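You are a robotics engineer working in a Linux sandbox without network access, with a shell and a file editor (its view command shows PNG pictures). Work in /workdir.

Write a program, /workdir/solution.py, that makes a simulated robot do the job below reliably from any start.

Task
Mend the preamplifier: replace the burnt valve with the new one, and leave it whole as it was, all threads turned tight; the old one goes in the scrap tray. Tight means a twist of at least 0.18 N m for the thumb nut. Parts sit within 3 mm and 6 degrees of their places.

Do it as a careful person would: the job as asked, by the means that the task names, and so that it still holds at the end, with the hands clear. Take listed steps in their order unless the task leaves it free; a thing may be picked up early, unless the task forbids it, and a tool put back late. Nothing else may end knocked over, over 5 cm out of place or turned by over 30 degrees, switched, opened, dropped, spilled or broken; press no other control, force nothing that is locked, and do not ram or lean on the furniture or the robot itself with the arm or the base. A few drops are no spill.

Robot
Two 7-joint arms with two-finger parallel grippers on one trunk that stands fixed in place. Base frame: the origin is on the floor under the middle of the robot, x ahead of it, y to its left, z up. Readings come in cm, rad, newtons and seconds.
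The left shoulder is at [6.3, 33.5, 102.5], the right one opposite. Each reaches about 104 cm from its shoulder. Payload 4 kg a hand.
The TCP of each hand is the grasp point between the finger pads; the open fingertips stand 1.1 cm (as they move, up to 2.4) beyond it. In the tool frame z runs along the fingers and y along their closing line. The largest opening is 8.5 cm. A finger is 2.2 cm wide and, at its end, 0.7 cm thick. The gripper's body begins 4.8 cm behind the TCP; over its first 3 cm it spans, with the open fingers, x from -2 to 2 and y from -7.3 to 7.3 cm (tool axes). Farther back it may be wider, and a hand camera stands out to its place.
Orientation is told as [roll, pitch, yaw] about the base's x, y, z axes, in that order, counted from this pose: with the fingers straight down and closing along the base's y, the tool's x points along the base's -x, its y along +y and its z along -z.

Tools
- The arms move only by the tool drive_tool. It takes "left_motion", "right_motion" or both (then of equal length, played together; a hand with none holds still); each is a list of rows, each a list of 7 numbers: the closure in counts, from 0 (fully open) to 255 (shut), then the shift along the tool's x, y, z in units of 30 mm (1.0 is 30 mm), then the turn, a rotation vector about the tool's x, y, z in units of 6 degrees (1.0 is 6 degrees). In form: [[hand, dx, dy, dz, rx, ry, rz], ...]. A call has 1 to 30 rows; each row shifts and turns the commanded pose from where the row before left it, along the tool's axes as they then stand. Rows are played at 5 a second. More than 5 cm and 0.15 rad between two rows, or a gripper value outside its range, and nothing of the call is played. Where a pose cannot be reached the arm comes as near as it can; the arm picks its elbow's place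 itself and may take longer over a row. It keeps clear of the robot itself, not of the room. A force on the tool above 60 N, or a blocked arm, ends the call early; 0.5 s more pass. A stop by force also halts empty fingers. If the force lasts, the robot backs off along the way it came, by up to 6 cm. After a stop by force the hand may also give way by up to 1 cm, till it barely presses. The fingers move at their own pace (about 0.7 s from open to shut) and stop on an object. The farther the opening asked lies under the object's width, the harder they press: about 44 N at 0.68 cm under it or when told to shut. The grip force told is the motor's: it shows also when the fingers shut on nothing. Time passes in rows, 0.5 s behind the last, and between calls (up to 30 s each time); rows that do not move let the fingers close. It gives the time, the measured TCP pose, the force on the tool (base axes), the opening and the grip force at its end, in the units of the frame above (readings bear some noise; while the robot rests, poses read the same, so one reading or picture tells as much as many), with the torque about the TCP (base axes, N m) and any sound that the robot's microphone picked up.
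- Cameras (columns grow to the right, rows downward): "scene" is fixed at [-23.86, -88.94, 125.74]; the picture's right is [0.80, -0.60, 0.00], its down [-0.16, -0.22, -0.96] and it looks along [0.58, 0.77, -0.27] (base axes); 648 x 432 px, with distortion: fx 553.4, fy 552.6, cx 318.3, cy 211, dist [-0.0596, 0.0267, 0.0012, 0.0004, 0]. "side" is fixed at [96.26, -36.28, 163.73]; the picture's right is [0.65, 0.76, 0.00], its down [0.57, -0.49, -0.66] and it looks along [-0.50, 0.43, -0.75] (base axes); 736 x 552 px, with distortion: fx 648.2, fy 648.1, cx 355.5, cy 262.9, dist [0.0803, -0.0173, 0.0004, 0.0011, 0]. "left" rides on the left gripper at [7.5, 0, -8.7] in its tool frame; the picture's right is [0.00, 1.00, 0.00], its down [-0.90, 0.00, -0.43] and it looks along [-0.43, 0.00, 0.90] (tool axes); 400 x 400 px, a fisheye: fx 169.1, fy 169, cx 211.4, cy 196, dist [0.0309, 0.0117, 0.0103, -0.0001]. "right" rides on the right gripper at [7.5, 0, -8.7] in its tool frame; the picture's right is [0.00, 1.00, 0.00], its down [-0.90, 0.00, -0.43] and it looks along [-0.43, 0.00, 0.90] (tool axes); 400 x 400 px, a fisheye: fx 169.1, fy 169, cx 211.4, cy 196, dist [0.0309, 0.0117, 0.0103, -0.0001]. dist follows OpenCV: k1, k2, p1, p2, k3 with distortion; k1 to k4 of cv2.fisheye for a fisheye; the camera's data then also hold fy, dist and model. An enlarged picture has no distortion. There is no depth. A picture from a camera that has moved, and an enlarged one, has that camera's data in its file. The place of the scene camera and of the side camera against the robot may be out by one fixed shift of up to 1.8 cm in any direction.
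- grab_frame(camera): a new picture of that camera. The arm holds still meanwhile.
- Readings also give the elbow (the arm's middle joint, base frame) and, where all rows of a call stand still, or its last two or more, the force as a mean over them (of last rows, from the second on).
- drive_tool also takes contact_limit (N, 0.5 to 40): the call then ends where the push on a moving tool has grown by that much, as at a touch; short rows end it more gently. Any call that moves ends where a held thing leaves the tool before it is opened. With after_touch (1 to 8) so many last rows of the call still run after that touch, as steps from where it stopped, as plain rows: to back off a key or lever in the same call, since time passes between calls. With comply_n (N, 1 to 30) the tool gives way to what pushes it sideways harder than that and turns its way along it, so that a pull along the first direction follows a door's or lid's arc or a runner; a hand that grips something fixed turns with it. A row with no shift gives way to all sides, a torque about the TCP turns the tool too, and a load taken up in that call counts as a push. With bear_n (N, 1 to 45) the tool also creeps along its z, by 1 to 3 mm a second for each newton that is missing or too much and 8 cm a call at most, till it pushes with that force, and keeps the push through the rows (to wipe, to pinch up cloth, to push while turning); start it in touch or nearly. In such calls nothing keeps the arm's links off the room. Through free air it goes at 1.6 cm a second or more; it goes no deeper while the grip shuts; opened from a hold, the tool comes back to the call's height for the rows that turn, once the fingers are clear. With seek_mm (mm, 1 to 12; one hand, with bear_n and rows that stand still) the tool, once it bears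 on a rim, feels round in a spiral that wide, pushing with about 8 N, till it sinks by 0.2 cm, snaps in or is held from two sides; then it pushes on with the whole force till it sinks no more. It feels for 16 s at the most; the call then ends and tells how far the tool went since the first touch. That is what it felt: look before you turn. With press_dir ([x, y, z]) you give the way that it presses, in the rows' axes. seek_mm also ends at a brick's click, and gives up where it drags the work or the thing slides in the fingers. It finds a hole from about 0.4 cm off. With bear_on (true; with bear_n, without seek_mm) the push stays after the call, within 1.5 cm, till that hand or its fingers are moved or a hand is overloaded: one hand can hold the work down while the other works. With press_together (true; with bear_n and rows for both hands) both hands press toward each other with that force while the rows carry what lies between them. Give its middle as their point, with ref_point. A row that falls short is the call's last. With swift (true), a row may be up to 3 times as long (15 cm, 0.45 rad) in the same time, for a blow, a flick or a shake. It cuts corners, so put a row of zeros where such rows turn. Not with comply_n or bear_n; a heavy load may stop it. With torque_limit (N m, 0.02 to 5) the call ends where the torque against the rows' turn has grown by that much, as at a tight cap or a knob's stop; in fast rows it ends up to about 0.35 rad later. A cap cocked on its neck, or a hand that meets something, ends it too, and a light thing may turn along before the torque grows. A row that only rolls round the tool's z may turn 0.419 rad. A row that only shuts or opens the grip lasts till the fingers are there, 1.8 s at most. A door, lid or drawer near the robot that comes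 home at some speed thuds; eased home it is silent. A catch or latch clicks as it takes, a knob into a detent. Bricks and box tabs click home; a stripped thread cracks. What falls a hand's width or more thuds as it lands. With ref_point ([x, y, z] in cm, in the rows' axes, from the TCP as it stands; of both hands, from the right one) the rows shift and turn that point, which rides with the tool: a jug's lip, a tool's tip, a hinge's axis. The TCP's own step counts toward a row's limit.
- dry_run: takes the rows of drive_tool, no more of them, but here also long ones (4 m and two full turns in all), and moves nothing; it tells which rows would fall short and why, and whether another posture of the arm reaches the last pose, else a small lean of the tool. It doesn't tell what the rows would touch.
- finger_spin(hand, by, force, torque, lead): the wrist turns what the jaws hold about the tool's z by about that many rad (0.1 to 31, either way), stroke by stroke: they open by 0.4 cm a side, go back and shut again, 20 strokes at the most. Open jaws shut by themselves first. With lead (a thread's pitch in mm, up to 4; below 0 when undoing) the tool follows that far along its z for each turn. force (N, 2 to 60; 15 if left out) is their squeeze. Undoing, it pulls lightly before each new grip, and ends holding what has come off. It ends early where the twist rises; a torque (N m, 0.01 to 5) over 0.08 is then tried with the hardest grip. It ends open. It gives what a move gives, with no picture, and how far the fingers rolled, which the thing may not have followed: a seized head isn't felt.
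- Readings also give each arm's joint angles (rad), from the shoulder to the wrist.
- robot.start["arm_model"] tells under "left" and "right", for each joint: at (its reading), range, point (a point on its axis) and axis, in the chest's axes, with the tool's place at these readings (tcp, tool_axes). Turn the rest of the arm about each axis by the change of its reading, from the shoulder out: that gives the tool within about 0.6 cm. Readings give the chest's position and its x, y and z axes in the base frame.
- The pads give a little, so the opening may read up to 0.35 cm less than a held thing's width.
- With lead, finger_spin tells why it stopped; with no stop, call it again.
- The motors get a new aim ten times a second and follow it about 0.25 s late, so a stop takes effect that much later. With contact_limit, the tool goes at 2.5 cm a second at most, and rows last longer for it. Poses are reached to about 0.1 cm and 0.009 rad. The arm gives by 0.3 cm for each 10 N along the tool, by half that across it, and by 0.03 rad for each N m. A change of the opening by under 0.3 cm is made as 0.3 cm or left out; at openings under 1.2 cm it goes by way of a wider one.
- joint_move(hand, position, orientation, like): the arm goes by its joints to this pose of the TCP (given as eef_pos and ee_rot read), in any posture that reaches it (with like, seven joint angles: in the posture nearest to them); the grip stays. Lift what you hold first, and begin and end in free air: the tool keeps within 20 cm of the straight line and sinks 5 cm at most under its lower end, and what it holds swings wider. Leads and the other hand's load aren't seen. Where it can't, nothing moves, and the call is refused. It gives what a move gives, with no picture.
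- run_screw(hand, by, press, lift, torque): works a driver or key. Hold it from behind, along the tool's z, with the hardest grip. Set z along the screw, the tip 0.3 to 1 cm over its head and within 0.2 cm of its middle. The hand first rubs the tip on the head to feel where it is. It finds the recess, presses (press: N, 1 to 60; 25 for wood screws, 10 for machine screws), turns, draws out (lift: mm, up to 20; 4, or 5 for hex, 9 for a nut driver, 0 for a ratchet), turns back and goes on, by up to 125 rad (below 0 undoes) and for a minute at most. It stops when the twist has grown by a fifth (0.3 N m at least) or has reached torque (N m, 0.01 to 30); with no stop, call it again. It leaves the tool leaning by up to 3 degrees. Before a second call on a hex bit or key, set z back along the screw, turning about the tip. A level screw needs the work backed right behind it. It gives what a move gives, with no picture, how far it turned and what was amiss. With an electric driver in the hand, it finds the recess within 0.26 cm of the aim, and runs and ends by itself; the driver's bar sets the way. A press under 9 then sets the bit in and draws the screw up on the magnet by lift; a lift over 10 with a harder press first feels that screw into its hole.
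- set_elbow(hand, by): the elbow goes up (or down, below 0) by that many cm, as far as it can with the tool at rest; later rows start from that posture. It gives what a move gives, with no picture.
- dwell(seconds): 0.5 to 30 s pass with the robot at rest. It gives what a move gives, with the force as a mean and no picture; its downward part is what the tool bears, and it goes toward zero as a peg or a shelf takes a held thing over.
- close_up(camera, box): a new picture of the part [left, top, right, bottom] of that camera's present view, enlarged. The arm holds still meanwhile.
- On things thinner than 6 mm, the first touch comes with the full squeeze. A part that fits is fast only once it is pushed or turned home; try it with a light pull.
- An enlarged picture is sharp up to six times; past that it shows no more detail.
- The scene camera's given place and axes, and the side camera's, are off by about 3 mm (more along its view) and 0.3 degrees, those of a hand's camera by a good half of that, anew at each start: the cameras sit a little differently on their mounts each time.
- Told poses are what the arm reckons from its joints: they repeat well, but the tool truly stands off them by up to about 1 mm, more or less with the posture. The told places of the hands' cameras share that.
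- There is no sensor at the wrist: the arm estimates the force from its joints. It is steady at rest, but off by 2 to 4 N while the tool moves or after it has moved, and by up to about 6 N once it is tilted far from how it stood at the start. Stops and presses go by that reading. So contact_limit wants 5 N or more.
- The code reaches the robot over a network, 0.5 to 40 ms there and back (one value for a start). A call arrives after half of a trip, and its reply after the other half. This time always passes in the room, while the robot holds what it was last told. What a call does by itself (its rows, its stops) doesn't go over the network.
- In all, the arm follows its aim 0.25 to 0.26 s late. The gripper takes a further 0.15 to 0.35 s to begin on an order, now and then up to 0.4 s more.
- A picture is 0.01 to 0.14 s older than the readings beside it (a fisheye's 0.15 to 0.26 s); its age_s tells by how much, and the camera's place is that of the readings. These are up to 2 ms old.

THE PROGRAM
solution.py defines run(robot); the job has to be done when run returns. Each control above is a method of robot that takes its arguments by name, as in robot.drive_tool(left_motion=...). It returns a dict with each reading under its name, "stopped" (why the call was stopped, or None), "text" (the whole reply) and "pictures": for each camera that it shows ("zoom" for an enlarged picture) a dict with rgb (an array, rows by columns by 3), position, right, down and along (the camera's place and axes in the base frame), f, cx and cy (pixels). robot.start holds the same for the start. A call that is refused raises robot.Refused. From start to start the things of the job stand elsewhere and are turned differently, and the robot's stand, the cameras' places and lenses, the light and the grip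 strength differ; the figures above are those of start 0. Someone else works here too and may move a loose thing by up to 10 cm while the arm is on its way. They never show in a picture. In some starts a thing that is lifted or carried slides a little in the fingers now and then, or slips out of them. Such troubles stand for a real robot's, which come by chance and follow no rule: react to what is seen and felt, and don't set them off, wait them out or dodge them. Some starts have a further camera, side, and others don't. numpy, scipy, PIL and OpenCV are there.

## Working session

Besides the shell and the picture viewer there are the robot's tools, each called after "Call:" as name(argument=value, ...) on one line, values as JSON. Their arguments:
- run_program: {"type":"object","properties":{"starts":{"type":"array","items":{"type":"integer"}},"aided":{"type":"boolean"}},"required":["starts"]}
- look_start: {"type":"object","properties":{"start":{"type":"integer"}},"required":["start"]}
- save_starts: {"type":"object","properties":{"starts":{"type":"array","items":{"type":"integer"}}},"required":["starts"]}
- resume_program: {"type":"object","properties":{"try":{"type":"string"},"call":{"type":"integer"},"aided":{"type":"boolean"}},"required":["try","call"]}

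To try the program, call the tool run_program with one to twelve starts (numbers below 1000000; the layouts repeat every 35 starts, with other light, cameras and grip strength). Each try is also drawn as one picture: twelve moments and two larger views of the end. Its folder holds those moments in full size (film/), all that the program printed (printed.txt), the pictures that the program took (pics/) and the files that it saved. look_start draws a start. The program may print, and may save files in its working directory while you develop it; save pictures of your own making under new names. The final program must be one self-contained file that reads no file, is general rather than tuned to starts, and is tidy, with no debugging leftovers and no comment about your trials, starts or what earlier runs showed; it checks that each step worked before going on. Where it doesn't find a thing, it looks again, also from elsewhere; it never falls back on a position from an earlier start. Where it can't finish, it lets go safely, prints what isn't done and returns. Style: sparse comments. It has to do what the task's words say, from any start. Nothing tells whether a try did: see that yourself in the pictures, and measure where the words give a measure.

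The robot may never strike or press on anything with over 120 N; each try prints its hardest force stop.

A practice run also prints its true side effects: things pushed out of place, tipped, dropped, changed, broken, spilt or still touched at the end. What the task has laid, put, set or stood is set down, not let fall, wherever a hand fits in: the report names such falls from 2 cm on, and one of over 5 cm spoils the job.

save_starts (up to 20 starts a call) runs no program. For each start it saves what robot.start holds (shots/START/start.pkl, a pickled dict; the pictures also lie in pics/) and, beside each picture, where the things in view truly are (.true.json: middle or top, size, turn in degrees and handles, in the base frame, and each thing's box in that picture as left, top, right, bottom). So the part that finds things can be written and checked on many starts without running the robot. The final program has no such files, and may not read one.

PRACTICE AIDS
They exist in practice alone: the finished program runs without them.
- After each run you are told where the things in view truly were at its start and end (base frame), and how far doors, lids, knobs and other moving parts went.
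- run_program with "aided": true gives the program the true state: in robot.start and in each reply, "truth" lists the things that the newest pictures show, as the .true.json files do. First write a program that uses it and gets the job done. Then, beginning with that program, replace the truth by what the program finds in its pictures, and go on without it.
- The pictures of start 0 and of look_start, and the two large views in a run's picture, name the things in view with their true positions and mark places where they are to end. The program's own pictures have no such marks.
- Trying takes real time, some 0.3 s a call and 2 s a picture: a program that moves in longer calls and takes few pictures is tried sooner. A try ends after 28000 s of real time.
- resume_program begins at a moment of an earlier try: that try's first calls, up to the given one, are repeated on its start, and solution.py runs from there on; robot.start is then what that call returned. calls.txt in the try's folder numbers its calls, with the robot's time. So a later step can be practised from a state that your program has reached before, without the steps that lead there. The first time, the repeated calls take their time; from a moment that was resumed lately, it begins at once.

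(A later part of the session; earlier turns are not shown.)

Call:
run_program(starts=[738,740,747,748,749,753,757,760,764,767,736,737])

```text
start 738: the program ran to its end; ended at 1530 s after 719 calls; force stops 0; side effects: none; picture: runs/042_start738/film.png
truly, at the start (base frame, cm): preamplifier chassis middle [57.0, -46.5, 84.1], turned -135.0 degrees; valve cage middle [55.6, -45.2, 85.4], turned -135.0 degrees; valve middle [58.8, -42.0, 85.0], turned -135.0 degrees; valve middle [55.6, -45.2, 85.0], turned -135.0 degrees; valve middle [47.9, -62.1, 80.9], turned -135.0 degrees; thumb nut middle [61.4, -39.3, 90.6], turned -135.0 degrees; thumb nut middle [49.9, -51.0, 90.6], turned -135.0 degrees; burnt valve middle [52.5, -48.4, 85.0], turned -135.0 degrees; scrap tray top [35.4, -63.4, 77.3], turned -135.0 degrees; scrap tray middle [35.4, -63.4, 78.4], turned -135.0 degrees; preamplifier service board middle [57.0, -46.5, 77.1], turned -135.0 degrees; cassette deck input knob middle [61.2, -67.5, 83.1], turned to 162.0 degrees (shut 0.0, open 270.0); cassette deck dub button middle [65.1, -61.5, 82.6], slid to -0.0 (shut 0.0, open 0.2); disc writer write button middle [49.0, -75.4, 80.2], slid to -0.0 (shut 0.0, open 0.2); cassette deck stop button middle [67.9, -58.7, 82.6], slid to -0.0 (shut 0.0, open 0.2); cassette deck forward button middle [70.7, -55.8, 82.6], slid to -0.0 (shut 0.0, open 0.2)
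truly, at the end (base frame, cm): preamplifier chassis middle [57.0, -46.5, 84.1], turned -135.0 degrees; valve cage middle [55.7, -45.2, 85.4], turned -135.0 degrees; valve middle [58.8, -42.0, 85.0], turned -135.0 degrees; valve middle [55.6, -45.2, 85.0], turned -135.0 degrees; valve middle [52.5, -48.4, 85.0], turned -145.0 degrees; thumb nut middle [61.4, -39.3, 90.6], turned -15.0 degrees; thumb nut middle [49.9, -51.0, 90.6], turned 144.0 degrees; burnt valve middle [35.2, -63.6, 78.8], turned -14.0 degrees; scrap tray top [35.4, -63.4, 77.3], turned -135.0 degrees; preamplifier service board middle [57.0, -46.5, 77.1], turned -135.0 degrees; cassette deck stop button middle [67.9, -58.7, 82.6], slid to -0.0 (shut 0.0, open 0.2); cassette deck forward button middle [70.7, -55.8, 82.6], slid to -0.0 (shut 0.0, open 0.2); cassette deck dub button middle [65.1, -61.5, 82.6], slid to -0.0 (shut 0.0, open 0.2); cassette deck play button middle [73.5, -53.0, 82.6], slid to -0.0 (shut 0.0, open 0.2); cassette deck rewind button middle [76.4, -50.2, 82.6], slid to -0.0 (shut 0.0, open 0.2); cassette deck input knob middle [61.2, -67.5, 83.1], turned to 162.0 degrees (shut 0.0, open 270.0)
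truly, parts that move: cassette deck input knob turns from 0 (shut) to 270 (open) degrees: 162 at the start, 162 to 162 on the way, 162 at the end; cassette deck dub button slides from 0 (shut) to 2 (open) mm: -0 at the start, -0 to -0 on the way, -0 at the end; disc writer write button slides from 0 (shut) to 2 (open) mm: -0 at the start, -0 to -0 on the way, -0 at the end; cassette deck stop button slides from 0 (shut) to 2 (open) mm: -0 at the start, -0 to -0 on the way, -0 at the end; cassette deck forward button slides from 0 (shut) to 2 (open) mm: -0 at the start, -0 to -0 on the way, -0 at the end; cassette deck play button slides from 0 (shut) to 2 (open) mm: -0 at the start, -0 to -0 on the way, -0 at the end; cassette deck rewind button slides from 0 (shut) to 2 (open) mm: -0 at the start, -0 to -0 on the way, -0 at the end; cassette deck power switch turns from 0 (shut) to 50 (open) degrees: 0 at the start, 0 to 0 on the way, 0 at the end
calls 720 real 1937 began 19:59:33

start 740: the program ran to its end; ended at 1651 s after 757 calls; force stops 0; side effects: none; picture: runs/042_start740/film.png
truly, at the start (base frame, cm): preamplifier chassis middle [66.2, 11.1, 84.1], turned -88.0 degrees; valve cage middle [64.3, 11.1, 85.4], turned -88.0 degrees; valve middle [64.1, 15.6, 85.0], turned -88.0 degrees; valve middle [64.3, 11.1, 85.0], turned -88.0 degrees; valve middle [71.4, -6.2, 80.9], turned -88.0 degrees; thumb nut middle [63.9, 19.3, 90.6], turned -88.0 degrees; thumb nut middle [64.6, 2.9, 90.6], turned -88.0 degrees; burnt valve middle [64.5, 6.6, 85.0], turned -88.0 degrees; scrap tray top [63.8, -16.2, 77.3], turned -88.0 degrees; scrap tray middle [63.8, -16.2, 78.4], turned -88.0 degrees; preamplifier service board middle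 [66.2, 11.1, 77.1], turned -88.0 degrees
truly, at the end (base frame, cm): preamplifier chassis middle [66.2, 11.2, 84.1], turned -88.0 degrees; valve cage middle [64.3, 11.0, 85.4], turned -88.0 degrees; valve middle [64.1, 15.6, 85.0], turned -88.0 degrees; valve middle [64.3, 11.1, 85.0], turned -88.0 degrees; valve middle [64.5, 6.6, 85.0], turned -88.0 degrees; thumb nut middle [64.0, 19.3, 90.6], turned -67.0 degrees; thumb nut middle [64.6, 2.9, 90.6], turned -150.0 degrees; burnt valve middle [63.6, -16.1, 78.8], turned 158.0 degrees; scrap tray top [63.8, -16.2, 77.3], turned -88.0 degrees
truly, parts that move: cassette deck forward button slides from 0 (shut) to 2 (open) mm: -0 at the start, -0 to -0 on the way, -0 at the end; cassette deck stop button slides from 0 (shut) to 2 (open) mm: -0 at the start, -0 to -0 on the way, -0 at the end; cassette deck play button slides from 0 (shut) to 2 (open) mm: -0 at the start, -0 to -0 on the way, -0 at the end; cassette deck dub button slides from 0 (shut) to 2 (open) mm: -0 at the start, -0 to -0 on the way, -0 at the end; cassette deck rewind button slides from 0 (shut) to 2 (open) mm: -0 at the start, -0 to -0 on the way, -0 at the end; cassette deck input knob turns from 0 (shut) to 270 (open) degrees: 162 at the start, 162 to 162 on the way, 162 at the end; disc writer write button slides from 0 (shut) to 2 (open) mm: -0 at the start, -0 to -0 on the way, -0 at the end; cassette deck power switch turns from 0 (shut) to 50 (open) degrees: 0 at the start, 0 to 0 on the way, 0 at the end
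calls 758 real 1915 began 20:00:10

start 747: the program ran to its end; ended at 1689 s after 777 calls; force stops 0; side effects: none; picture: runs/042_start747/film.png
truly, at the start (base frame, cm): preamplifier chassis middle [63.3, -5.3, 84.1], turned -91.0 degrees; valve cage middle [61.4, -5.2, 85.4], turned -91.0 degrees; valve middle [61.4, -0.7, 85.0], turned -91.0 degrees; valve middle [61.4, -5.2, 85.0], turned -91.0 degrees; valve middle [67.5, -22.8, 80.9], turned -91.0 degrees; thumb nut middle [61.5, 3.0, 90.6], turned -91.0 degrees; thumb nut middle [61.3, -13.4, 90.6], turned -91.0 degrees; burnt valve middle [61.3, -9.7, 85.0], turned -91.0 degrees; scrap tray top [59.4, -32.4, 77.3], turned -91.0 degrees; scrap tray middle [59.4, -32.4, 78.4], turned -91.0 degrees; preamplifier service board middle [63.3, -5.3, 77.1], turned -91.0 degrees
truly, at the end (base frame, cm): preamplifier chassis middle [63.3, -5.2, 84.1], turned -91.0 degrees; valve cage middle [61.4, -5.2, 85.4], turned -91.0 degrees; valve middle [61.5, -0.7, 85.0], turned -91.0 degrees; valve middle [61.4, -5.2, 85.0], turned -91.0 degrees; valve middle [61.3, -9.7, 85.0], turned -91.0 degrees; thumb nut middle [61.5, 3.0, 90.6], turned 164.0 degrees; thumb nut middle [61.2, -13.4, 90.6], turned 145.0 degrees; burnt valve middle [59.2, -32.9, 78.8], turned 15.0 degrees; scrap tray top [59.4, -32.4, 77.3], turned -91.0 degrees; preamplifier leaflet middle [61.6, 54.4, 89.3], turned -92.0 degrees; scrap tray middle [59.4, -32.4, 78.4], turned -91.0 degrees
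truly, parts that move: cassette deck dub button slides from 0 (shut) to 2 (open) mm: -0 at the start, -0 to -0 on the way, -0 at the end; cassette deck input knob turns from 0 (shut) to 270 (open) degrees: 162 at the start, 162 to 162 on the way, 162 at the end; cassette deck stop button slides from 0 (shut) to 2 (open) mm: -0 at the start, -0 to -0 on the way, -0 at the end; cassette deck forward button slides from 0 (shut) to 2 (open) mm: -0 at the start, -0 to -0 on the way, -0 at the end; cassette deck play button slides from 0 (shut) to 2 (open) mm: -0 at the start, -0 to -0 on the way, -0 at the end; cassette deck rewind button slides from 0 (shut) to 2 (open) mm: -0 at the start, -0 to -0 on the way, -0 at the end; disc writer write button slides from 0 (shut) to 2 (open) mm: -0 at the start, -0 to -0 on the way, -0 at the end; cassette deck power switch turns from 0 (shut) to 50 (open) degrees: 0 at the start, 0 to 0 on the way, 0 at the end
calls 778 real 1990 began 20:00:51

start 748: the program ran to its end; ended at 1626 s after 710 calls; force stops 0; side effects: none; picture: runs/042_start748/film.png
truly, at the start (base frame, cm): preamplifier chassis middle [51.0, 50.1, 84.1], turned -44.0 degrees; valve cage middle [49.7, 48.7, 85.4], turned -44.0 degrees; valve middle [46.5, 51.9, 85.0], turned -44.0 degrees; valve middle [49.7, 48.7, 85.0], turned -44.0 degrees; valve middle [66.7, 41.2, 80.9], turned -44.0 degrees; thumb nut middle [43.8, 54.5, 90.6], turned -44.0 degrees; thumb nut middle [55.6, 43.0, 90.6], turned -44.0 degrees; burnt valve middle [52.9, 45.6, 85.0], turned -44.0 degrees; scrap tray top [68.1, 28.7, 77.3], turned -44.0 degrees
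truly, at the end (base frame, cm): preamplifier chassis middle [51.0, 50.1, 84.1], turned -44.0 degrees; valve cage middle [49.6, 48.8, 85.4], turned -44.0 degrees; valve middle [46.4, 51.9, 85.0], turned -44.0 degrees; valve middle [49.7, 48.7, 85.0], turned -44.0 degrees; valve middle [52.9, 45.6, 85.0], turned -44.0 degrees; thumb nut middle [43.8, 54.5, 90.6], turned 115.0 degrees; thumb nut middle [55.5, 43.0, 90.6], turned 14.0 degrees; burnt valve middle [67.7, 28.6, 78.8], turned -133.0 degrees; scrap tray top [68.1, 28.6, 77.3], turned -44.0 degrees; preamplifier service board middle [51.0, 50.1, 77.1], turned -44.0 degrees; cassette deck dub button middle [65.0, 61.5, 82.6], slid to -0.0 (shut 0.0, open 0.2); cassette deck input knob middle [71.0, 57.7, 83.1], turned to 162.0 degrees (shut 0.0, open 270.0); cassette deck stop button middle [62.2, 64.4, 82.6], slid to -0.0 (shut 0.0, open 0.2); scrap tray middle [68.1, 28.6, 78.4], turned -44.0 degrees; cassette deck forward button middle [59.4, 67.2, 82.6], slid to -0.0 (shut 0.0, open 0.2)
truly, parts that move: cassette deck dub button slides from 0 (shut) to 2 (open) mm: -0 at the start, -0 to -0 on the way, -0 at the end; cassette deck input knob turns from 0 (shut) to 270 (open) degrees: 162 at the start, 162 to 162 on the way, 162 at the end; cassette deck stop button slides from 0 (shut) to 2 (open) mm: -0 at the start, -0 to -0 on the way, -0 at the end; cassette deck forward button slides from 0 (shut) to 2 (open) mm: -0 at the start, -0 to -0 on the way, -0 at the end; cassette deck play button slides from 0 (shut) to 2 (open) mm: -0 at the start, -0 to -0 on the way, -0 at the end; cassette deck rewind button slides from 0 (shut) to 2 (open) mm: -0 at the start, -0 to -0 on the way, -0 at the end;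 cassette deck power switch turns from 0 (shut) to 50 (open) degrees: 0 at the start, 0 to 0 on the way, 0 at the end; battery drawer slides from 0 (shut) to 336 (open) mm: 0 at the start, 0 to 0 on the way, 0 at the end
calls 711 real 1990 began 19:59:33

start 749: the program ran to its end; ended at 1819 s after 789 calls; force stops 0; side effects: none; picture: runs/042_start749/film.png
truly, at the start (base frame, cm): preamplifier chassis middle [67.1, -3.6, 84.1], turned -89.0 degrees; valve cage middle [65.2, -3.7, 85.4], turned -89.0 degrees; valve middle [65.1, 0.8, 85.0], turned -89.0 degrees; valve middle [65.2, -3.7, 85.0], turned -89.0 degrees; valve middle [72.1, -21.0, 80.9], turned -89.0 degrees; thumb nut middle [65.0, 4.5, 90.6], turned -89.0 degrees; thumb nut middle [65.4, -11.9, 90.6], turned -89.0 degrees; burnt valve middle [65.3, -8.2, 85.0], turned -89.0 degrees; scrap tray top [64.3, -30.9, 77.3], turned -89.0 degrees; scrap tray middle [64.3, -30.9, 78.4], turned -89.0 degrees
truly, at the end (base frame, cm): preamplifier chassis middle [67.1, -3.6, 84.1], turned -89.0 degrees; valve cage middle [65.3, -3.6, 85.4], turned -89.0 degrees; valve middle [65.1, 0.8, 85.0], turned -89.0 degrees; valve middle [65.2, -3.7, 85.0], turned -89.0 degrees; valve middle [65.4, -8.2, 85.0], turned -99.0 degrees; thumb nut middle [65.0, 4.5, 90.6], turned -148.0 degrees; thumb nut middle [65.4, -11.9, 90.6], turned -83.0 degrees; burnt valve middle [64.4, -30.0, 78.8], turned 175.0 degrees; scrap tray top [64.3, -30.9, 77.3], turned -89.0 degrees; scrap tray middle [64.3, -30.9, 78.4], turned -89.0 degrees; preamplifier leaflet middle [69.5, 59.6, 89.3], turned -90.0 degrees
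truly, parts that move: cassette deck dub button slides from 0 (shut) to 2 (open) mm: -0 at the start, -0 to -0 on the way, -0 at the end; cassette deck stop button slides from 0 (shut) to 2 (open) mm: -0 at the start, -0 to -0 on the way, -0 at the end; cassette deck forward button slides from 0 (shut) to 2 (open) mm: -0 at the start, -0 to -0 on the way, -0 at the end; cassette deck input knob turns from 0 (shut) to 270 (open) degrees: 162 at the start, 162 to 162 on the way, 162 at the end; cassette deck play button slides from 0 (shut) to 2 (open) mm: -0 at the start, -0 to -0 on the way, -0 at the end; cassette deck rewind button slides from 0 (shut) to 2 (open) mm: -0 at the start, -0 to -0 on the way, -0 at the end; cassette deck power switch turns from 0 (shut) to 50 (open) degrees: 0 at the start, 0 to 0 on the way, 0 at the end; cable tester test button slides from 0 (shut) to 2 (open) mm: -0 at the start, -0 to -0 on the way, -0 at the end
calls 790 real 2149 began 20:00:51

start 753: the program ran to its end; ended at 1629 s after 746 calls; force stops 0; side effects: none; picture: runs/042_start753/film.png
truly, at the start (base frame, cm): preamplifier chassis middle [70.2, 15.1, 84.1], turned -91.0 degrees; valve cage middle [68.3, 15.1, 85.4], turned -91.0 degrees; valve middle [68.3, 19.6, 85.0], turned -91.0 degrees; valve middle [68.3, 15.1, 85.0], turned -91.0 degrees; valve middle [74.4, -2.5, 80.9], turned -91.0 degrees; thumb nut middle [68.4, 23.3, 90.6], turned -91.0 degrees; thumb nut middle [68.1, 6.9, 90.6], turned -91.0 degrees; burnt valve middle [68.2, 10.6, 85.0], turned -91.0 degrees; scrap tray top [66.3, -12.1, 77.3], turned -91.0 degrees
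truly, at the end (base frame, cm): preamplifier chassis middle [70.2, 15.1, 84.1], turned -91.0 degrees; valve cage middle [68.3, 15.2, 85.4], turned -91.0 degrees; valve middle [68.3, 19.6, 85.0], turned -91.0 degrees; valve middle [68.3, 15.1, 85.0], turned -91.0 degrees; valve middle [68.2, 10.6, 85.0], turned -151.0 degrees; thumb nut middle [68.4, 23.3, 90.6], turned 16.0 degrees; thumb nut middle [68.1, 6.9, 90.6], turned -161.0 degrees; burnt valve middle [65.8, -11.8, 78.8], turned -171.0 degrees; scrap tray top [66.3, -12.1, 77.3], turned -91.0 degrees
truly, parts that move: cassette deck stop button slides from 0 (shut) to 2 (open) mm: -0 at the start, -0 to -0 on the way, -0 at the end; cassette deck forward button slides from 0 (shut) to 2 (open) mm: -0 at the start, -0 to -0 on the way, -0 at the end; cassette deck dub button slides from 0 (shut) to 2 (open) mm: -0 at the start, -0 to -0 on the way, -0 at the end; cassette deck play button slides from 0 (shut) to 2 (open) mm: -0 at the start, -0 to -0 on the way, -0 at the end; cassette deck rewind button slides from 0 (shut) to 2 (open) mm: -0 at the start, -0 to -0 on the way, -0 at the end; cassette deck input knob turns from 0 (shut) to 270 (open) degrees: 162 at the start, 162 to 162 on the way, 162 at the end; disc writer write button slides from 0 (shut) to 2 (open) mm: -0 at the start, -0 to -0 on the way, -0 at the end; cassette deck power switch turns from 0 (shut) to 50 (open) degrees: 0 at the start, 0 to 0 on the way, 0 at the end
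calls 747 real 1958 began 20:00:11

start 757: the program ran to its end; ended at 1710 s after 774 calls; force stops 0; side effects: none; picture: runs/042_start757/film.png
truly, at the start (base frame, cm): preamplifier chassis middle [67.0, -4.5, 84.1], turned -92.0 degrees; valve cage middle [65.1, -4.4, 85.4], turned -92.0 degrees; valve middle [65.3, 0.0, 85.0], turned -92.0 degrees; valve middle [65.1, -4.4, 85.0], turned -92.0 degrees; valve middle [70.9, -22.2, 80.9], turned -92.0 degrees; thumb nut middle [65.4, 3.7, 90.6], turned -92.0 degrees; thumb nut middle [64.8, -12.6, 90.6], turned -92.0 degrees; burnt valve middle [65.0, -8.9, 85.0], turned -92.0 degrees; scrap tray top [62.5, -31.6, 77.3], turned -92.0 degrees
truly, at the end (base frame, cm): preamplifier chassis middle [67.1, -4.5, 84.1], turned -92.0 degrees; valve cage middle [65.2, -4.4, 85.4], turned -93.0 degrees; valve middle [65.3, 0.1, 85.0], turned -92.0 degrees; valve middle [65.2, -4.4, 85.0], turned -92.0 degrees; valve middle [65.0, -8.9, 85.0], turned -92.0 degrees; thumb nut middle [65.5, 3.7, 90.6], turned -101.0 degrees; thumb nut middle [64.8, -12.6, 90.6], turned 111.0 degrees; burnt valve middle [62.5, -31.9, 78.8], turned 32.0 degrees; scrap tray top [62.5, -31.6, 77.3], turned -92.0 degrees; preamplifier leaflet middle [69.3, 56.7, 89.3], turned -89.0 degrees; scrap tray middle [62.5, -31.6, 78.4], turned -92.0 degrees
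truly, parts that move: cassette deck dub button slides from 0 (shut) to 2 (open) mm: -0 at the start, -0 to -0 on the way, -0 at the end; cassette deck input knob turns from 0 (shut) to 270 (open) degrees: 162 at the start, 162 to 162 on the way, 162 at the end; cassette deck stop button slides from 0 (shut) to 2 (open) mm: -0 at the start, -0 to -0 on the way, -0 at the end; cassette deck forward button slides from 0 (shut) to 2 (open) mm: -0 at the start, -0 to -0 on the way, -0 at the end; cassette deck play button slides from 0 (shut) to 2 (open) mm: -0 at the start, -0 to -0 on the way, -0 at the end; disc writer write button slides from 0 (shut) to 2 (open) mm: -0 at the start, -0 to -0 on the way, -0 at the end; cassette deck rewind button slides from 0 (shut) to 2 (open) mm: -0 at the start, -0 to -0 on the way, -0 at the end; cassette deck power switch turns from 0 (shut) to 50 (open) degrees: 0 at the start, 0 to 0 on the way, 0 at the end
calls 775 real 2063 began 19:59:33

start 760: the program ran to its end; ended at 1634 s after 709 calls; force stops 0; side effects: none; picture: runs/042_start760/film.png
truly, at the start (base frame, cm): preamplifier chassis middle [41.2, 53.6, 84.1], turned -44.0 degrees; valve cage middle [39.9, 52.2, 85.4], turned -44.0 degrees; valve middle [36.6, 55.3, 85.0], turned -44.0 degrees; valve middle [39.9, 52.2, 85.0], turned -44.0 degrees; valve middle [56.9, 44.7, 80.9], turned -44.0 degrees; thumb nut middle [33.9, 57.9, 90.6], turned -44.0 degrees; thumb nut middle [45.8, 46.5, 90.6], turned -44.0 degrees; burnt valve middle [43.1, 49.1, 85.0], turned -44.0 degrees; scrap tray top [58.3, 32.2, 77.3], turned -44.0 degrees; preamplifier service board middle [41.2, 53.6, 77.1], turned -44.0 degrees
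truly, at the end (base frame, cm): preamplifier chassis middle [41.2, 53.6, 84.1], turned -44.0 degrees; valve cage middle [39.9, 52.2, 85.4], turned -44.0 degrees; valve middle [36.6, 55.3, 85.0], turned -44.0 degrees; valve middle [39.9, 52.2, 85.0], turned -44.0 degrees; valve middle [43.1, 49.1, 85.0], turned -44.0 degrees; thumb nut middle [34.0, 57.9, 90.6], turned -77.0 degrees; thumb nut middle [45.8, 46.5, 90.6], turned -112.0 degrees; burnt valve middle [58.5, 32.1, 78.8], turned 68.0 degrees; scrap tray top [58.3, 32.2, 77.3], turned -44.0 degrees; scrap tray middle [58.3, 32.2, 78.4], turned -44.0 degrees; cassette deck input knob middle [64.0, 57.7, 83.1], turned to 162.0 degrees (shut 0.0, open 270.0); cassette deck dub button middle [58.0, 61.5, 82.6], slid to -0.0 (shut 0.0, open 0.2); cassette deck stop button middle [55.1, 64.4, 82.6], slid to -0.0 (shut 0.0, open 0.2); disc writer write button middle [71.9, 45.5, 80.2], slid to -0.0 (shut 0.0, open 0.2); preamplifier service board middle [41.2, 53.6, 77.1], turned -44.0 degrees; cassette deck forward button middle [52.3, 67.2, 82.6], slid to -0.0 (shut 0.0, open 0.2)
truly, parts that move: cassette deck input knob turns from 0 (shut) to 270 (open) degrees: 162 at the start, 162 to 162 on the way, 162 at the end; cassette deck dub button slides from 0 (shut) to 2 (open) mm: -0 at the start, -0 to -0 on the way, -0 at the end; cassette deck stop button slides from 0 (shut) to 2 (open) mm: -0 at the start, -0 to -0 on the way, -0 at the end; disc writer write button slides from 0 (shut) to 2 (open) mm: -0 at the start, -0 to -0 on the way, -0 at the end; cassette deck forward button slides from 0 (shut) to 2 (open) mm: -0 at the start, -0 to -0 on the way, -0 at the end; cassette deck play button slides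 from 0 (shut) to 2 (open) mm: -0 at the start, -0 to -0 on the way, -0 at the end; cassette deck rewind button slides from 0 (shut) to 2 (open) mm: -0 at the start, -0 to -0 on the way, -0 at the end; cable tester test button slides from 0 (shut) to 2 (open) mm: -0 at the start, -0 to -0 on the way, -0 at the end
calls 710 real 1911 began 20:00:11

start 764: the program ran to its end; ended at 1749 s after 787 calls; force stops 0; side effects: none; picture: runs/042_start764/film.png
truly, at the start (base frame, cm): preamplifier chassis middle [66.2, -0.9, 84.1], turned -88.0 degrees; valve cage middle [64.3, -1.0, 85.4], turned -88.0 degrees; valve middle [64.1, 3.5, 85.0], turned -88.0 degrees; valve middle [64.3, -1.0, 85.0], turned -88.0 degrees; valve middle [71.3, -18.3, 80.9], turned -88.0 degrees; thumb nut middle [64.0, 7.2, 90.6], turned -88.0 degrees; thumb nut middle [64.5, -9.2, 90.6], turned -88.0 degrees; burnt valve middle [64.4, -5.5, 85.0], turned -88.0 degrees; scrap tray top [63.6, -28.2, 77.3], turned -88.0 degrees
truly, at the end (base frame, cm): preamplifier chassis middle [66.1, -0.9, 84.1], turned -88.0 degrees; valve cage middle [64.3, -0.9, 85.4], turned -88.0 degrees; valve middle [64.1, 3.5, 85.0], turned -88.0 degrees; valve middle [64.2, -1.0, 85.0], turned -88.0 degrees; valve middle [64.4, -5.5, 85.0], turned -88.0 degrees; thumb nut middle [64.0, 7.2, 90.6], turned 154.0 degrees; thumb nut middle [64.5, -9.2, 90.6], turned -158.0 degrees; burnt valve middle [63.4, -28.4, 78.8], turned 16.0 degrees; scrap tray top [63.6, -28.2, 77.3], turned -88.0 degrees; preamplifier leaflet middle [66.2, 58.5, 89.3], turned -93.0 degrees; scrap tray middle [63.6, -28.2, 78.4], turned -88.0 degrees
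truly, parts that move: cassette deck play button slides from 0 (shut) to 2 (open) mm: -0 at the start, -0 to -0 on the way, -0 at the end; cassette deck rewind button slides from 0 (shut) to 2 (open) mm: -0 at the start, -0 to -0 on the way, -0 at the end; cassette deck forward button slides from 0 (shut) to 2 (open) mm: -0 at the start, -0 to -0 on the way, -0 at the end; cassette deck stop button slides from 0 (shut) to 2 (open) mm: -0 at the start, -0 to -0 on the way, -0 at the end; cassette deck power switch turns from 0 (shut) to 50 (open) degrees: 0 at the start, 0 to 0 on the way, 0 at the end; cassette deck dub button slides from 0 (shut) to 2 (open) mm: -0 at the start, -0 to -0 on the way, -0 at the end; cassette deck input knob turns from 0 (shut) to 270 (open) degrees: 162 at the start, 162 to 162 on the way, 162 at the end; cable tester test button slides from 0 (shut) to 2 (open) mm: -0 at the start, -0 to -0 on the way, -0 at the end
calls 788 real 2074 began 19:59:34

start 767: the program ran to its end; ended at 1741 s after 834 calls; force stops 0; side effects: none; picture: runs/042_start767/film.png
truly, at the start (base frame, cm): preamplifier chassis middle [42.2, 11.0, 84.1], turned -90.0 degrees; valve cage middle [40.3, 11.0, 85.4], turned -90.0 degrees; valve middle [40.4, 15.5, 85.0], turned -90.0 degrees; valve middle [40.3, 11.0, 85.0], turned -90.0 degrees; valve middle [46.6, -6.6, 80.9], turned -90.0 degrees; thumb nut middle [40.4, 19.2, 90.6], turned -90.0 degrees; thumb nut middle [40.3, 2.8, 90.6], turned -90.0 degrees; burnt valve middle [40.3, 6.5, 85.0], turned -90.0 degrees; scrap tray top [38.5, -16.2, 77.3], turned -90.0 degrees; disc writer write button middle [58.0, -13.7, 80.2], slid to -0.0 (shut 0.0, open 0.2); scrap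 tray middle [38.5, -16.2, 78.4], turned -90.0 degrees; cassette deck input knob middle [61.0, 0.5, 83.1], turned to 162.0 degrees (shut 0.0, open 270.0); disc writer verify button middle [58.0, -25.3, 80.2], slid to -0.0 (shut 0.0, open 0.2); cassette deck rewind button middle [59.5, 23.5, 82.6], slid to -0.0 (shut 0.0, open 0.2); cassette deck play button middle [59.5, 19.5, 82.6], slid to -0.0 (shut 0.0, open 0.2); cassette deck forward button middle [59.5, 15.5, 82.6], slid to -0.0 (shut 0.0, open 0.2)
truly, at the end (base frame, cm): preamplifier chassis middle [42.2, 11.0, 84.1], turned -90.0 degrees; valve cage middle [40.3, 10.9, 85.4], turned -90.0 degrees; valve middle [40.4, 15.5, 85.0], turned -90.0 degrees; valve middle [40.3, 11.0, 85.0], turned -90.0 degrees; valve middle [40.3, 6.5, 85.0], turned -91.0 degrees; thumb nut middle [40.4, 19.2, 90.6], turned -43.0 degrees; thumb nut middle [40.3, 2.8, 90.6], turned 7.0 degrees; burnt valve middle [38.6, -15.5, 78.8], turned 29.0 degrees; scrap tray top [38.5, -16.2, 77.3], turned -90.0 degrees; cassette deck power switch middle [60.9, 31.0, 83.5], turned to 0.0 degrees (shut 0.0, open 50.0); drum sampler erase button middle [58.5, -42.5, 80.7], slid to -0.0 (shut 0.0, open 0.2); drum sampler play button middle [61.5, -42.5, 80.7], slid to -0.0 (shut 0.0, open 0.2); cable tester test button middle [59.2, 49.5, 80.7], slid to -0.0 (shut 0.0, open 0.2); drum sampler record button middle [64.5, -42.5, 80.7], slid to -0.0 (shut 0.0, open 0.2); sampler hat pad middle [60.0, -50.6, 80.8], slid to -0.0 (shut 0.0, open 0.2); cassette deck rewind button middle [59.5, 23.5, 82.6], slid to -0.0 (shut 0.0, open 0.2)
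truly, parts that move: disc writer write button slides from 0 (shut) to 2 (open) mm: -0 at the start, -0 to -0 on the way, -0 at the end; cassette deck input knob turns from 0 (shut) to 270 (open) degrees: 162 at the start, 162 to 162 on the way, 162 at the end; disc writer verify button slides from 0 (shut) to 2 (open) mm: -0 at the start, -0 to -0 on the way, -0 at the end; cassette deck rewind button slides from 0 (shut) to 2 (open) mm: -0 at the start, -0 to -0 on the way, -0 at the end; cassette deck play button slides from 0 (shut) to 2 (open) mm: -0 at the start, -0 to -0 on the way, -0 at the end; cassette deck forward button slides from 0 (shut) to 2 (open) mm: -0 at the start, -0 to -0 on the way, -0 at the end; cassette deck power switch turns from 0 (shut) to 50 (open) degrees: 0 at the start, 0 to 0 on the way, 0 at the end; cable tester test button slides from 0 (shut) to 2 (open) mm: -0 at the start, -0 to -0 on the way, -0 at the end
Trouble: the amplifier is not in sight.
calls 835 real 2120 began 20:00:51

start 736: the program ran to its end; ended at 1642 s after 750 calls; force stops 0; side effects: none; picture: runs/042_start736/film.png
truly, at the start (base frame, cm): preamplifier chassis middle [61.4, -1.4, 84.1], turned -91.0 degrees; valve cage middle [59.5, -1.4, 85.4], turned -91.0 degrees; valve middle [59.6, 3.1, 85.0], turned -91.0 degrees; valve middle [59.5, -1.4, 85.0], turned -91.0 degrees; valve middle [65.5, -19.0, 80.9], turned -91.0 degrees; thumb nut middle [59.7, 6.8, 90.6], turned -91.0 degrees; thumb nut middle [59.3, -9.6, 90.6], turned -91.0 degrees; burnt valve middle [59.4, -5.9, 85.0], turned -91.0 degrees; scrap tray top [57.3, -28.5, 77.3], turned -91.0 degrees
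truly, at the end (base frame, cm): preamplifier chassis middle [61.4, -1.4, 84.1], turned -91.0 degrees; valve cage middle [59.5, -1.4, 85.4], turned -92.0 degrees; valve middle [59.7, 3.1, 85.0], turned -91.0 degrees; valve middle [59.5, -1.4, 85.0], turned -91.0 degrees; valve middle [59.4, -5.9, 85.0], turned -91.0 degrees; thumb nut middle [59.7, 6.8, 90.6], turned 174.0 degrees; thumb nut middle [59.3, -9.6, 90.6], turned -127.0 degrees; burnt valve middle [57.2, -28.9, 78.8], turned 146.0 degrees; scrap tray top [57.3, -28.5, 77.3], turned -91.0 degrees; preamplifier leaflet middle [62.8, 59.0, 89.3], turned -94.0 degrees; scrap tray middle [57.3, -28.5, 78.4], turned -91.0 degrees
truly, parts that move: cassette deck dub button slides from 0 (shut) to 2 (open) mm: -0 at the start, -0 to -0 on the way, -0 at the end; cassette deck stop button slides from 0 (shut) to 2 (open) mm: -0 at the start, -0 to -0 on the way, -0 at the end; cassette deck input knob turns from 0 (shut) to 270 (open) degrees: 162 at the start, 162 to 162 on the way, 162 at the end; cassette deck forward button slides from 0 (shut) to 2 (open) mm: -0 at the start, -0 to -0 on the way, -0 at the end; cassette deck play button slides from 0 (shut) to 2 (open) mm: -0 at the start, -0 to -0 on the way, -0 at the end; cassette deck rewind button slides from 0 (shut) to 2 (open) mm: -0 at the start, -0 to -0 on the way, -0 at the end; cassette deck power switch turns from 0 (shut) to 50 (open) degrees: 0 at the start, 0 to 0 on the way, 0 at the end; battery drawer slides from 0 (shut) to 336 (open) mm: 0 at the start, 0 to 0 on the way, 0 at the end
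calls 751 real 1882 began 20:00:10

start 737: the program ran to its end; ended at 1589 s after 742 calls; force stops 0; side effects: none; picture: runs/042_start737/film.png
truly, at the start (base frame, cm): preamplifier chassis middle [61.9, 13.9, 84.1], turned -92.0 degrees; valve cage middle [60.0, 14.0, 85.4], turned -92.0 degrees; valve middle [60.1, 18.5, 85.0], turned -92.0 degrees; valve middle [60.0, 14.0, 85.0], turned -92.0 degrees; valve middle [65.7, -3.8, 80.9], turned -92.0 degrees; thumb nut middle [60.3, 22.2, 90.6], turned -92.0 degrees; thumb nut middle [59.6, 5.8, 90.6], turned -92.0 degrees; burnt valve middle [59.8, 9.5, 85.0], turned -92.0 degrees; scrap tray top [57.3, -13.1, 77.3], turned -92.0 degrees; scrap tray middle [57.3, -13.1, 78.4], turned -92.0 degrees; preamplifier service board middle [61.9, 13.9, 77.1], turned -92.0 degrees
truly, at the end (base frame, cm): preamplifier chassis middle [61.9, 13.9, 84.1], turned -92.0 degrees; valve cage middle [60.0, 13.9, 85.4], turned -92.0 degrees; valve middle [60.2, 18.5, 85.0], turned -92.0 degrees; valve middle [60.0, 14.0, 85.0], turned -92.0 degrees; valve middle [59.8, 9.5, 85.0], turned -92.0 degrees; thumb nut middle [60.3, 22.2, 90.6], turned -134.0 degrees; thumb nut middle [59.6, 5.8, 90.6], turned -72.0 degrees; burnt valve middle [57.2, -13.2, 78.8], turned 153.0 degrees; scrap tray top [57.3, -13.1, 77.3], turned -92.0 degrees; drum sampler erase button middle [78.5, -42.5, 80.7], slid to -0.0 (shut 0.0, open 0.2)
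truly, parts that move: drum sampler erase button slides from 0 (shut) to 2 (open) mm: -0 at the start, -0 to -0 on the way, -0 at the end; cassette deck forward button slides from 0 (shut) to 2 (open) mm: -0 at the start, -0 to -0 on the way, -0 at the end; cassette deck play button slides from 0 (shut) to 2 (open) mm: -0 at the start, -0 to -0 on the way, -0 at the end; cassette deck stop button slides from 0 (shut) to 2 (open) mm: -0 at the start, -0 to -0 on the way, -0 at the end; cassette deck rewind button slides from 0 (shut) to 2 (open) mm: -0 at the start, -0 to -0 on the way, -0 at the end; cassette deck dub button slides from 0 (shut) to 2 (open) mm: -0 at the start, -0 to -0 on the way, -0 at the end; cassette deck power switch turns from 0 (shut) to 50 (open) degrees: 0 at the start, 0 to 0 on the way, 0 at the end; cassette deck input knob turns from 0 (shut) to 270 (open) degrees: 162 at the start, 162 to 162 on the way, 162 at the end
calls 743 real 1830 began 20:00:52
```

```bash
cd /workdir && python dev/ev.py 042 | cut -c1-190
```

```text
== runs/042_start736
   19 fit #19 calibrate:_c [59.9,6.96,91.38] y-91.47 share [0.54,0.54,0.43] moved [0.05,0.08,0.0] |
   269 fit #269 sight_load [66.01,22.54,93.64] y-91.12 t-0.3,0.0 share [0.85,0.78,0.67] moved [0.02,-0.04,0.42] y0.04 |
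   spins -13.7 -13.6 -10.5T -14.1 -14.1 -14.1 14.48 14.48 9.564T 0.384T 15.18 14.13 8.971T 0.942T
== runs/042_start737
   42 fit #42 calibrate:_c [59.4,21.44,91.22] y-92.23 share [0.14,0.0,0.0] moved [0.72,-0.86,-0.25] |
   57 fit #57 calibrate:_c [60.29,22.12,91.47] y-92.23 share [0.0] moved [0.0,0.0,0.0] |
   spins -14.1 -14.1 -14.1O -13.6 -13.6 -10.6T 14.48 14.48 9.564T 0.192T 14.48 14.48 9.547T 0.017T
== runs/042_start738
   18 fit #18 calibrate:_c [61.5,-39.32,91.1] y-134.56 share [0.47,0.41,0.38] moved [-0.08,0.12,-0.11] |
   201 fit #201 sight_load [69.17,-24.37,100.67] y-134.48 t11.4,11.4 share [0.61,0.3,0.3] moved [-0.05,-0.06,1.21] y-0.04 t-16.1,0.0 |
   204 #204 r drive n30 {'contact_limit': 8.0} p[68.89,-24.87,88.9] w5.60 F[-0.3,-0.2,-1.8] stopped=stopped in row 29 (right hand): the force on the tool changed by as much as was asked; the
   208 fit #208 sight_load [69.13,-24.57,86.89] y-134.64 t4.6,5.0 share [0.63,0.63,0.63] moved [-0.02,0.0,0.66] t-6.9,0.0 |
   215 fit #215 sight_load [69.21,-24.46,86.16] y-134.40 t2.9,2.9 share [0.82,0.82,0.82] moved [-0.03,0.01,0.86] y0.01 t-4.1,0.0 |
   385 fit #385 sight_target [49.85,-50.68,91.19] y-134.56 share [0.24,0.0,0.0] moved [-0.12,-0.21,0.0] |
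   634 #634 r drive n10 {'bear_n': 8,'seek_mm': 4} p[49.8,-51.03,92.93] w2.39 F[-0.9,-1.5,-1.3] stopped=stopped in row 10 (right hand): it sank and bears again,or is held from two sides; the
   spins -13.9 -13.9 -10.8O -14.4 -14.4 -11.3O 15.18 14.66 8.587T 0.035T 15.88 14.83 7.662T 0.96T
== runs/042_start740
   42 fit #42 calibrate:_c [63.97,19.22,91.44] y-87.75 share [0.0,0.0] moved [0.0,0.0,0.0] |
   57 fit #57 calibrate:_c [63.97,19.22,91.44] y-87.75 share [0.0] moved [0.0,0.0,0.0] |
   spins -13.9 -13.7 -10.6T -13.4 -13.4 -13.4O 14.31 14.31 10.05T 0.017T 14.48 14.48 9.128T 2.147T 2.147T
== runs/042_start747
   19 fit #19 calibrate:_c [62.58,3.12,91.25] y-90.84 share [0.27,0.0,0.0] moved [-0.24,0.88,-0.1] |
   674 #674 r drive n10 {'bear_n': 8,'seek_mm': 4} p[61.32,-13.49,92.9] w2.42 F[-0.3,-1.4,0.5] stopped=stopped in row 10 (right hand): it sank and bears again,or is held from two sides; the 
   spins -13.6 -16.5 -10.2O -13.9 -13.9 -10.8O 14.48 14.48 9.128T 0.942T 15.35 14.31 9.39T 1.972T 4.66T
== runs/042_start748
   67 #67 l drive n13 {'contact_limit': 8.0} p[43.83,54.42,92.89] w2.40 F[0.4,-0.5,0.6] stopped=stopped in row 5 (left hand): the force on the tool changed by as much as was asked; the comma
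   spins -14.4 -17.6 -8.20O -13.9 -13.9 -13.9O 15.01 15.01 8.29T 2.67T 8.727T 15.18 15.18 8.238T 0.175T
== runs/042_start749
   19 fit #19 calibrate:_c [64.44,4.07,91.21] y-88.67 share [0.21,0.2,0.19] moved [0.3,-0.78,0.01] |
   29 fit #29 calibrate:_c [64.46,3.99,91.15] y-88.67 share [0.26,0.24,0.08] moved [0.38,-0.77,-0.06] |
   419 fit #419 sight_target [65.13,4.51,91.36] y-88.73 share [0.0] moved [0.0,0.0,0.0] |
   473 fit #473 sight_target [65.22,4.53,91.36] y-89.00 share [0.0] moved [0.0,0.0,0.0] |
   spins -13.4 -13.4 -13.4O -13.7 -13.7 -10.6T 14.31 14.31 9.774T 5.271T 0.838T 15.18 14.13 9.215T 8.901T 0.035T
== runs/042_start753
   42 fit #42 calibrate:_c [68.37,23.35,91.52] y-90.89 share [0.0] moved [-0.0,0.0,0.0] |
   57 fit #57 calibrate:_c [68.37,23.35,91.52] y-90.89 share [0.0] moved [-0.0,0.0,0.0] |
   270 fit #270 sight_load [74.38,39.04,78.97] y-91.29 t-0.3,0.7 share [0.96,0.96,0.96] moved [-0.02,-0.0,0.32] y0.07 t0.7,0.0 |
   spins -13.9 -13.9 -10.8T -13.4 -16.5 -10.2O 14.13 14.13 10.10T 0.035T 14.31 14.13 10.28T 5.096T 0.017T
== runs/042_start757
   19 fit #19 calibrate:_c [65.65,3.16,91.1] y-92.34 share [0.29,0.3,0.26] moved [0.29,0.12,-0.14] |
   29 fit #29 calibrate:_c [64.76,2.88,91.06] y-92.34 share [0.47,0.41,0.36] moved [0.61,-0.76,-0.18] |
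   413 fit #413 sight_target [65.58,3.72,91.38] y-92.33 share [0.0] moved [0.0,0.0,0.0] |
   472 fit #472 sight_target [65.61,3.77,91.38] y-92.50 share [0.0] moved [0.0,0.0,0.0] |
   spins -13.4 -13.4 -13.4 -13.9 -13.9 -10.8O 14.31 14.31 9.844T 0.384T 15.18 14.13 9.215T 4.957T 0.663T
== runs/042_start760
   283 fit #283 sight:scrap_valve [58.36,32.21,79.97] y-44.15 share [0.53,0.53,0.45] moved [-0.03,-0.01,0.03] y-0.16 |
   spins -14.8 -15.8 -9.59O -14.3 -14.3 -11.1O 13.61 15.01 10.42T 2.461T 2.461T 15.35 15.35 7.732T 0.017T
== runs/042_start764
   46 fit #46 calibrate:_c [64.36,6.76,91.48] y-87.91 share [0.23,0.17,0.12] moved [0.5,0.37,-0.03] |
   56 fit #56 calibrate:_c [63.97,7.24,91.51] y-87.91 share [0.0,0.0,0.0] moved [0.0,-0.0,0.0] |
   spins -13.6 -13.6 -13.6O -13.7 -13.7 -10.6O 14.48 14.48 9.111T 5.253T 0.035T 15.18 14.13 9.198T 1.78T 4.922T
== runs/042_start767
   47 fit #47 calibrate:_c [40.86,3.74,91.21] y-90.45 share [0.35,0.21,0.0] moved [-0.9,0.56,-0.19] |
   619 fit #619 sight:locate [34.85,-6.65,78.54] y-60.37 share [0.14,0.13,0.12] moved [0.27,-1.02,0.04] |
   630 fit #630 pose_at:nut_sightings [37.79,-12.98,81.78] share [0.41,0.41,0.36] moved [-0.04,-0.04,-0.02] |
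   630 fit #630 pose_at:nut_sightings [38.19,-13.02,81.88] y2.23 share [0.46,0.37,0.37] moved [-0.25,-0.09,0.02] y2.23 |
   630 fit #630 pose_at:nut_sightings [37.77,-12.86,80.15] share [0.33,0.32,0.29] moved [-0.06,0.07,-0.05] |
   635 fit #635 pose_at:nut_sightings [41.56,-3.61,78.65] y22.90 share [0.42,0.36,0.34] moved [-0.71,0.1,0.09] y22.90 |
   635 fit #635 pose_at:nut_sightings [41.62,-3.92,78.17] y-60.42 share [0.33,0.33,0.31] moved [-0.93,-0.2,0.01] y-60.42 |
   636 LOC #636 right nut False [41.47,-3.67,78.5] by [5.8,2.3,-0.0]
   660 fit #660 sight_load [40.11,2.95,94.76] y-30.56 t2.8,-1.5 share [0.83,0.83,0.71] moved [-0.03,-0.07,-0.2] t-3.1,-0.0 |
   664 fit #664 fit_amplifier [40.95,11.26,76.9] y-90.30 share [0.2,0.0,0.0] moved [-0.24,0.64,-0.0] y0.08 |
   665 fit #665 fit_amplifier [50.5,17.02,76.9] y-90.47 share [0.44,0.42,0.4] moved [-6.06,10.15,-0.0] y-0.09 |
   669 fit #669 fit_amplifier [40.21,11.02,76.9] y-90.02 share [0.46,0.46] moved [0.0,-0.1,0.0] y0.35 |
   670 fit #670 fit_amplifier [40.25,10.97,76.9] y-89.95 share [0.46,0.48,0.43] moved [0.05,-0.07,0.0] y0.42 |
   670 Trouble: the amplifier is not in sight.
   713 fit #713 sight_load [40.24,2.93,94.95] y29.61 t-0.2,-0.3 share [0.66,0.58,0.47] moved [-0.03,-0.13,-0.33] t0.5,-0.0 |
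   731 #731 r drive n10 {'bear_n': 8,'seek_mm': 4} p[40.47,2.86,92.93] w2.40 F[0.3,-0.8,2.0] stopped=stopped in row 10 (right hand): it sank and bears again,or is held from two sides; the co
   spins -14.6 -14.6 -11.6T -13.9 -13.9 -10.8T 15.35 15.35 7.627T 0.209T 15.35 14.83 8.116T 2.496T 0.768T
```

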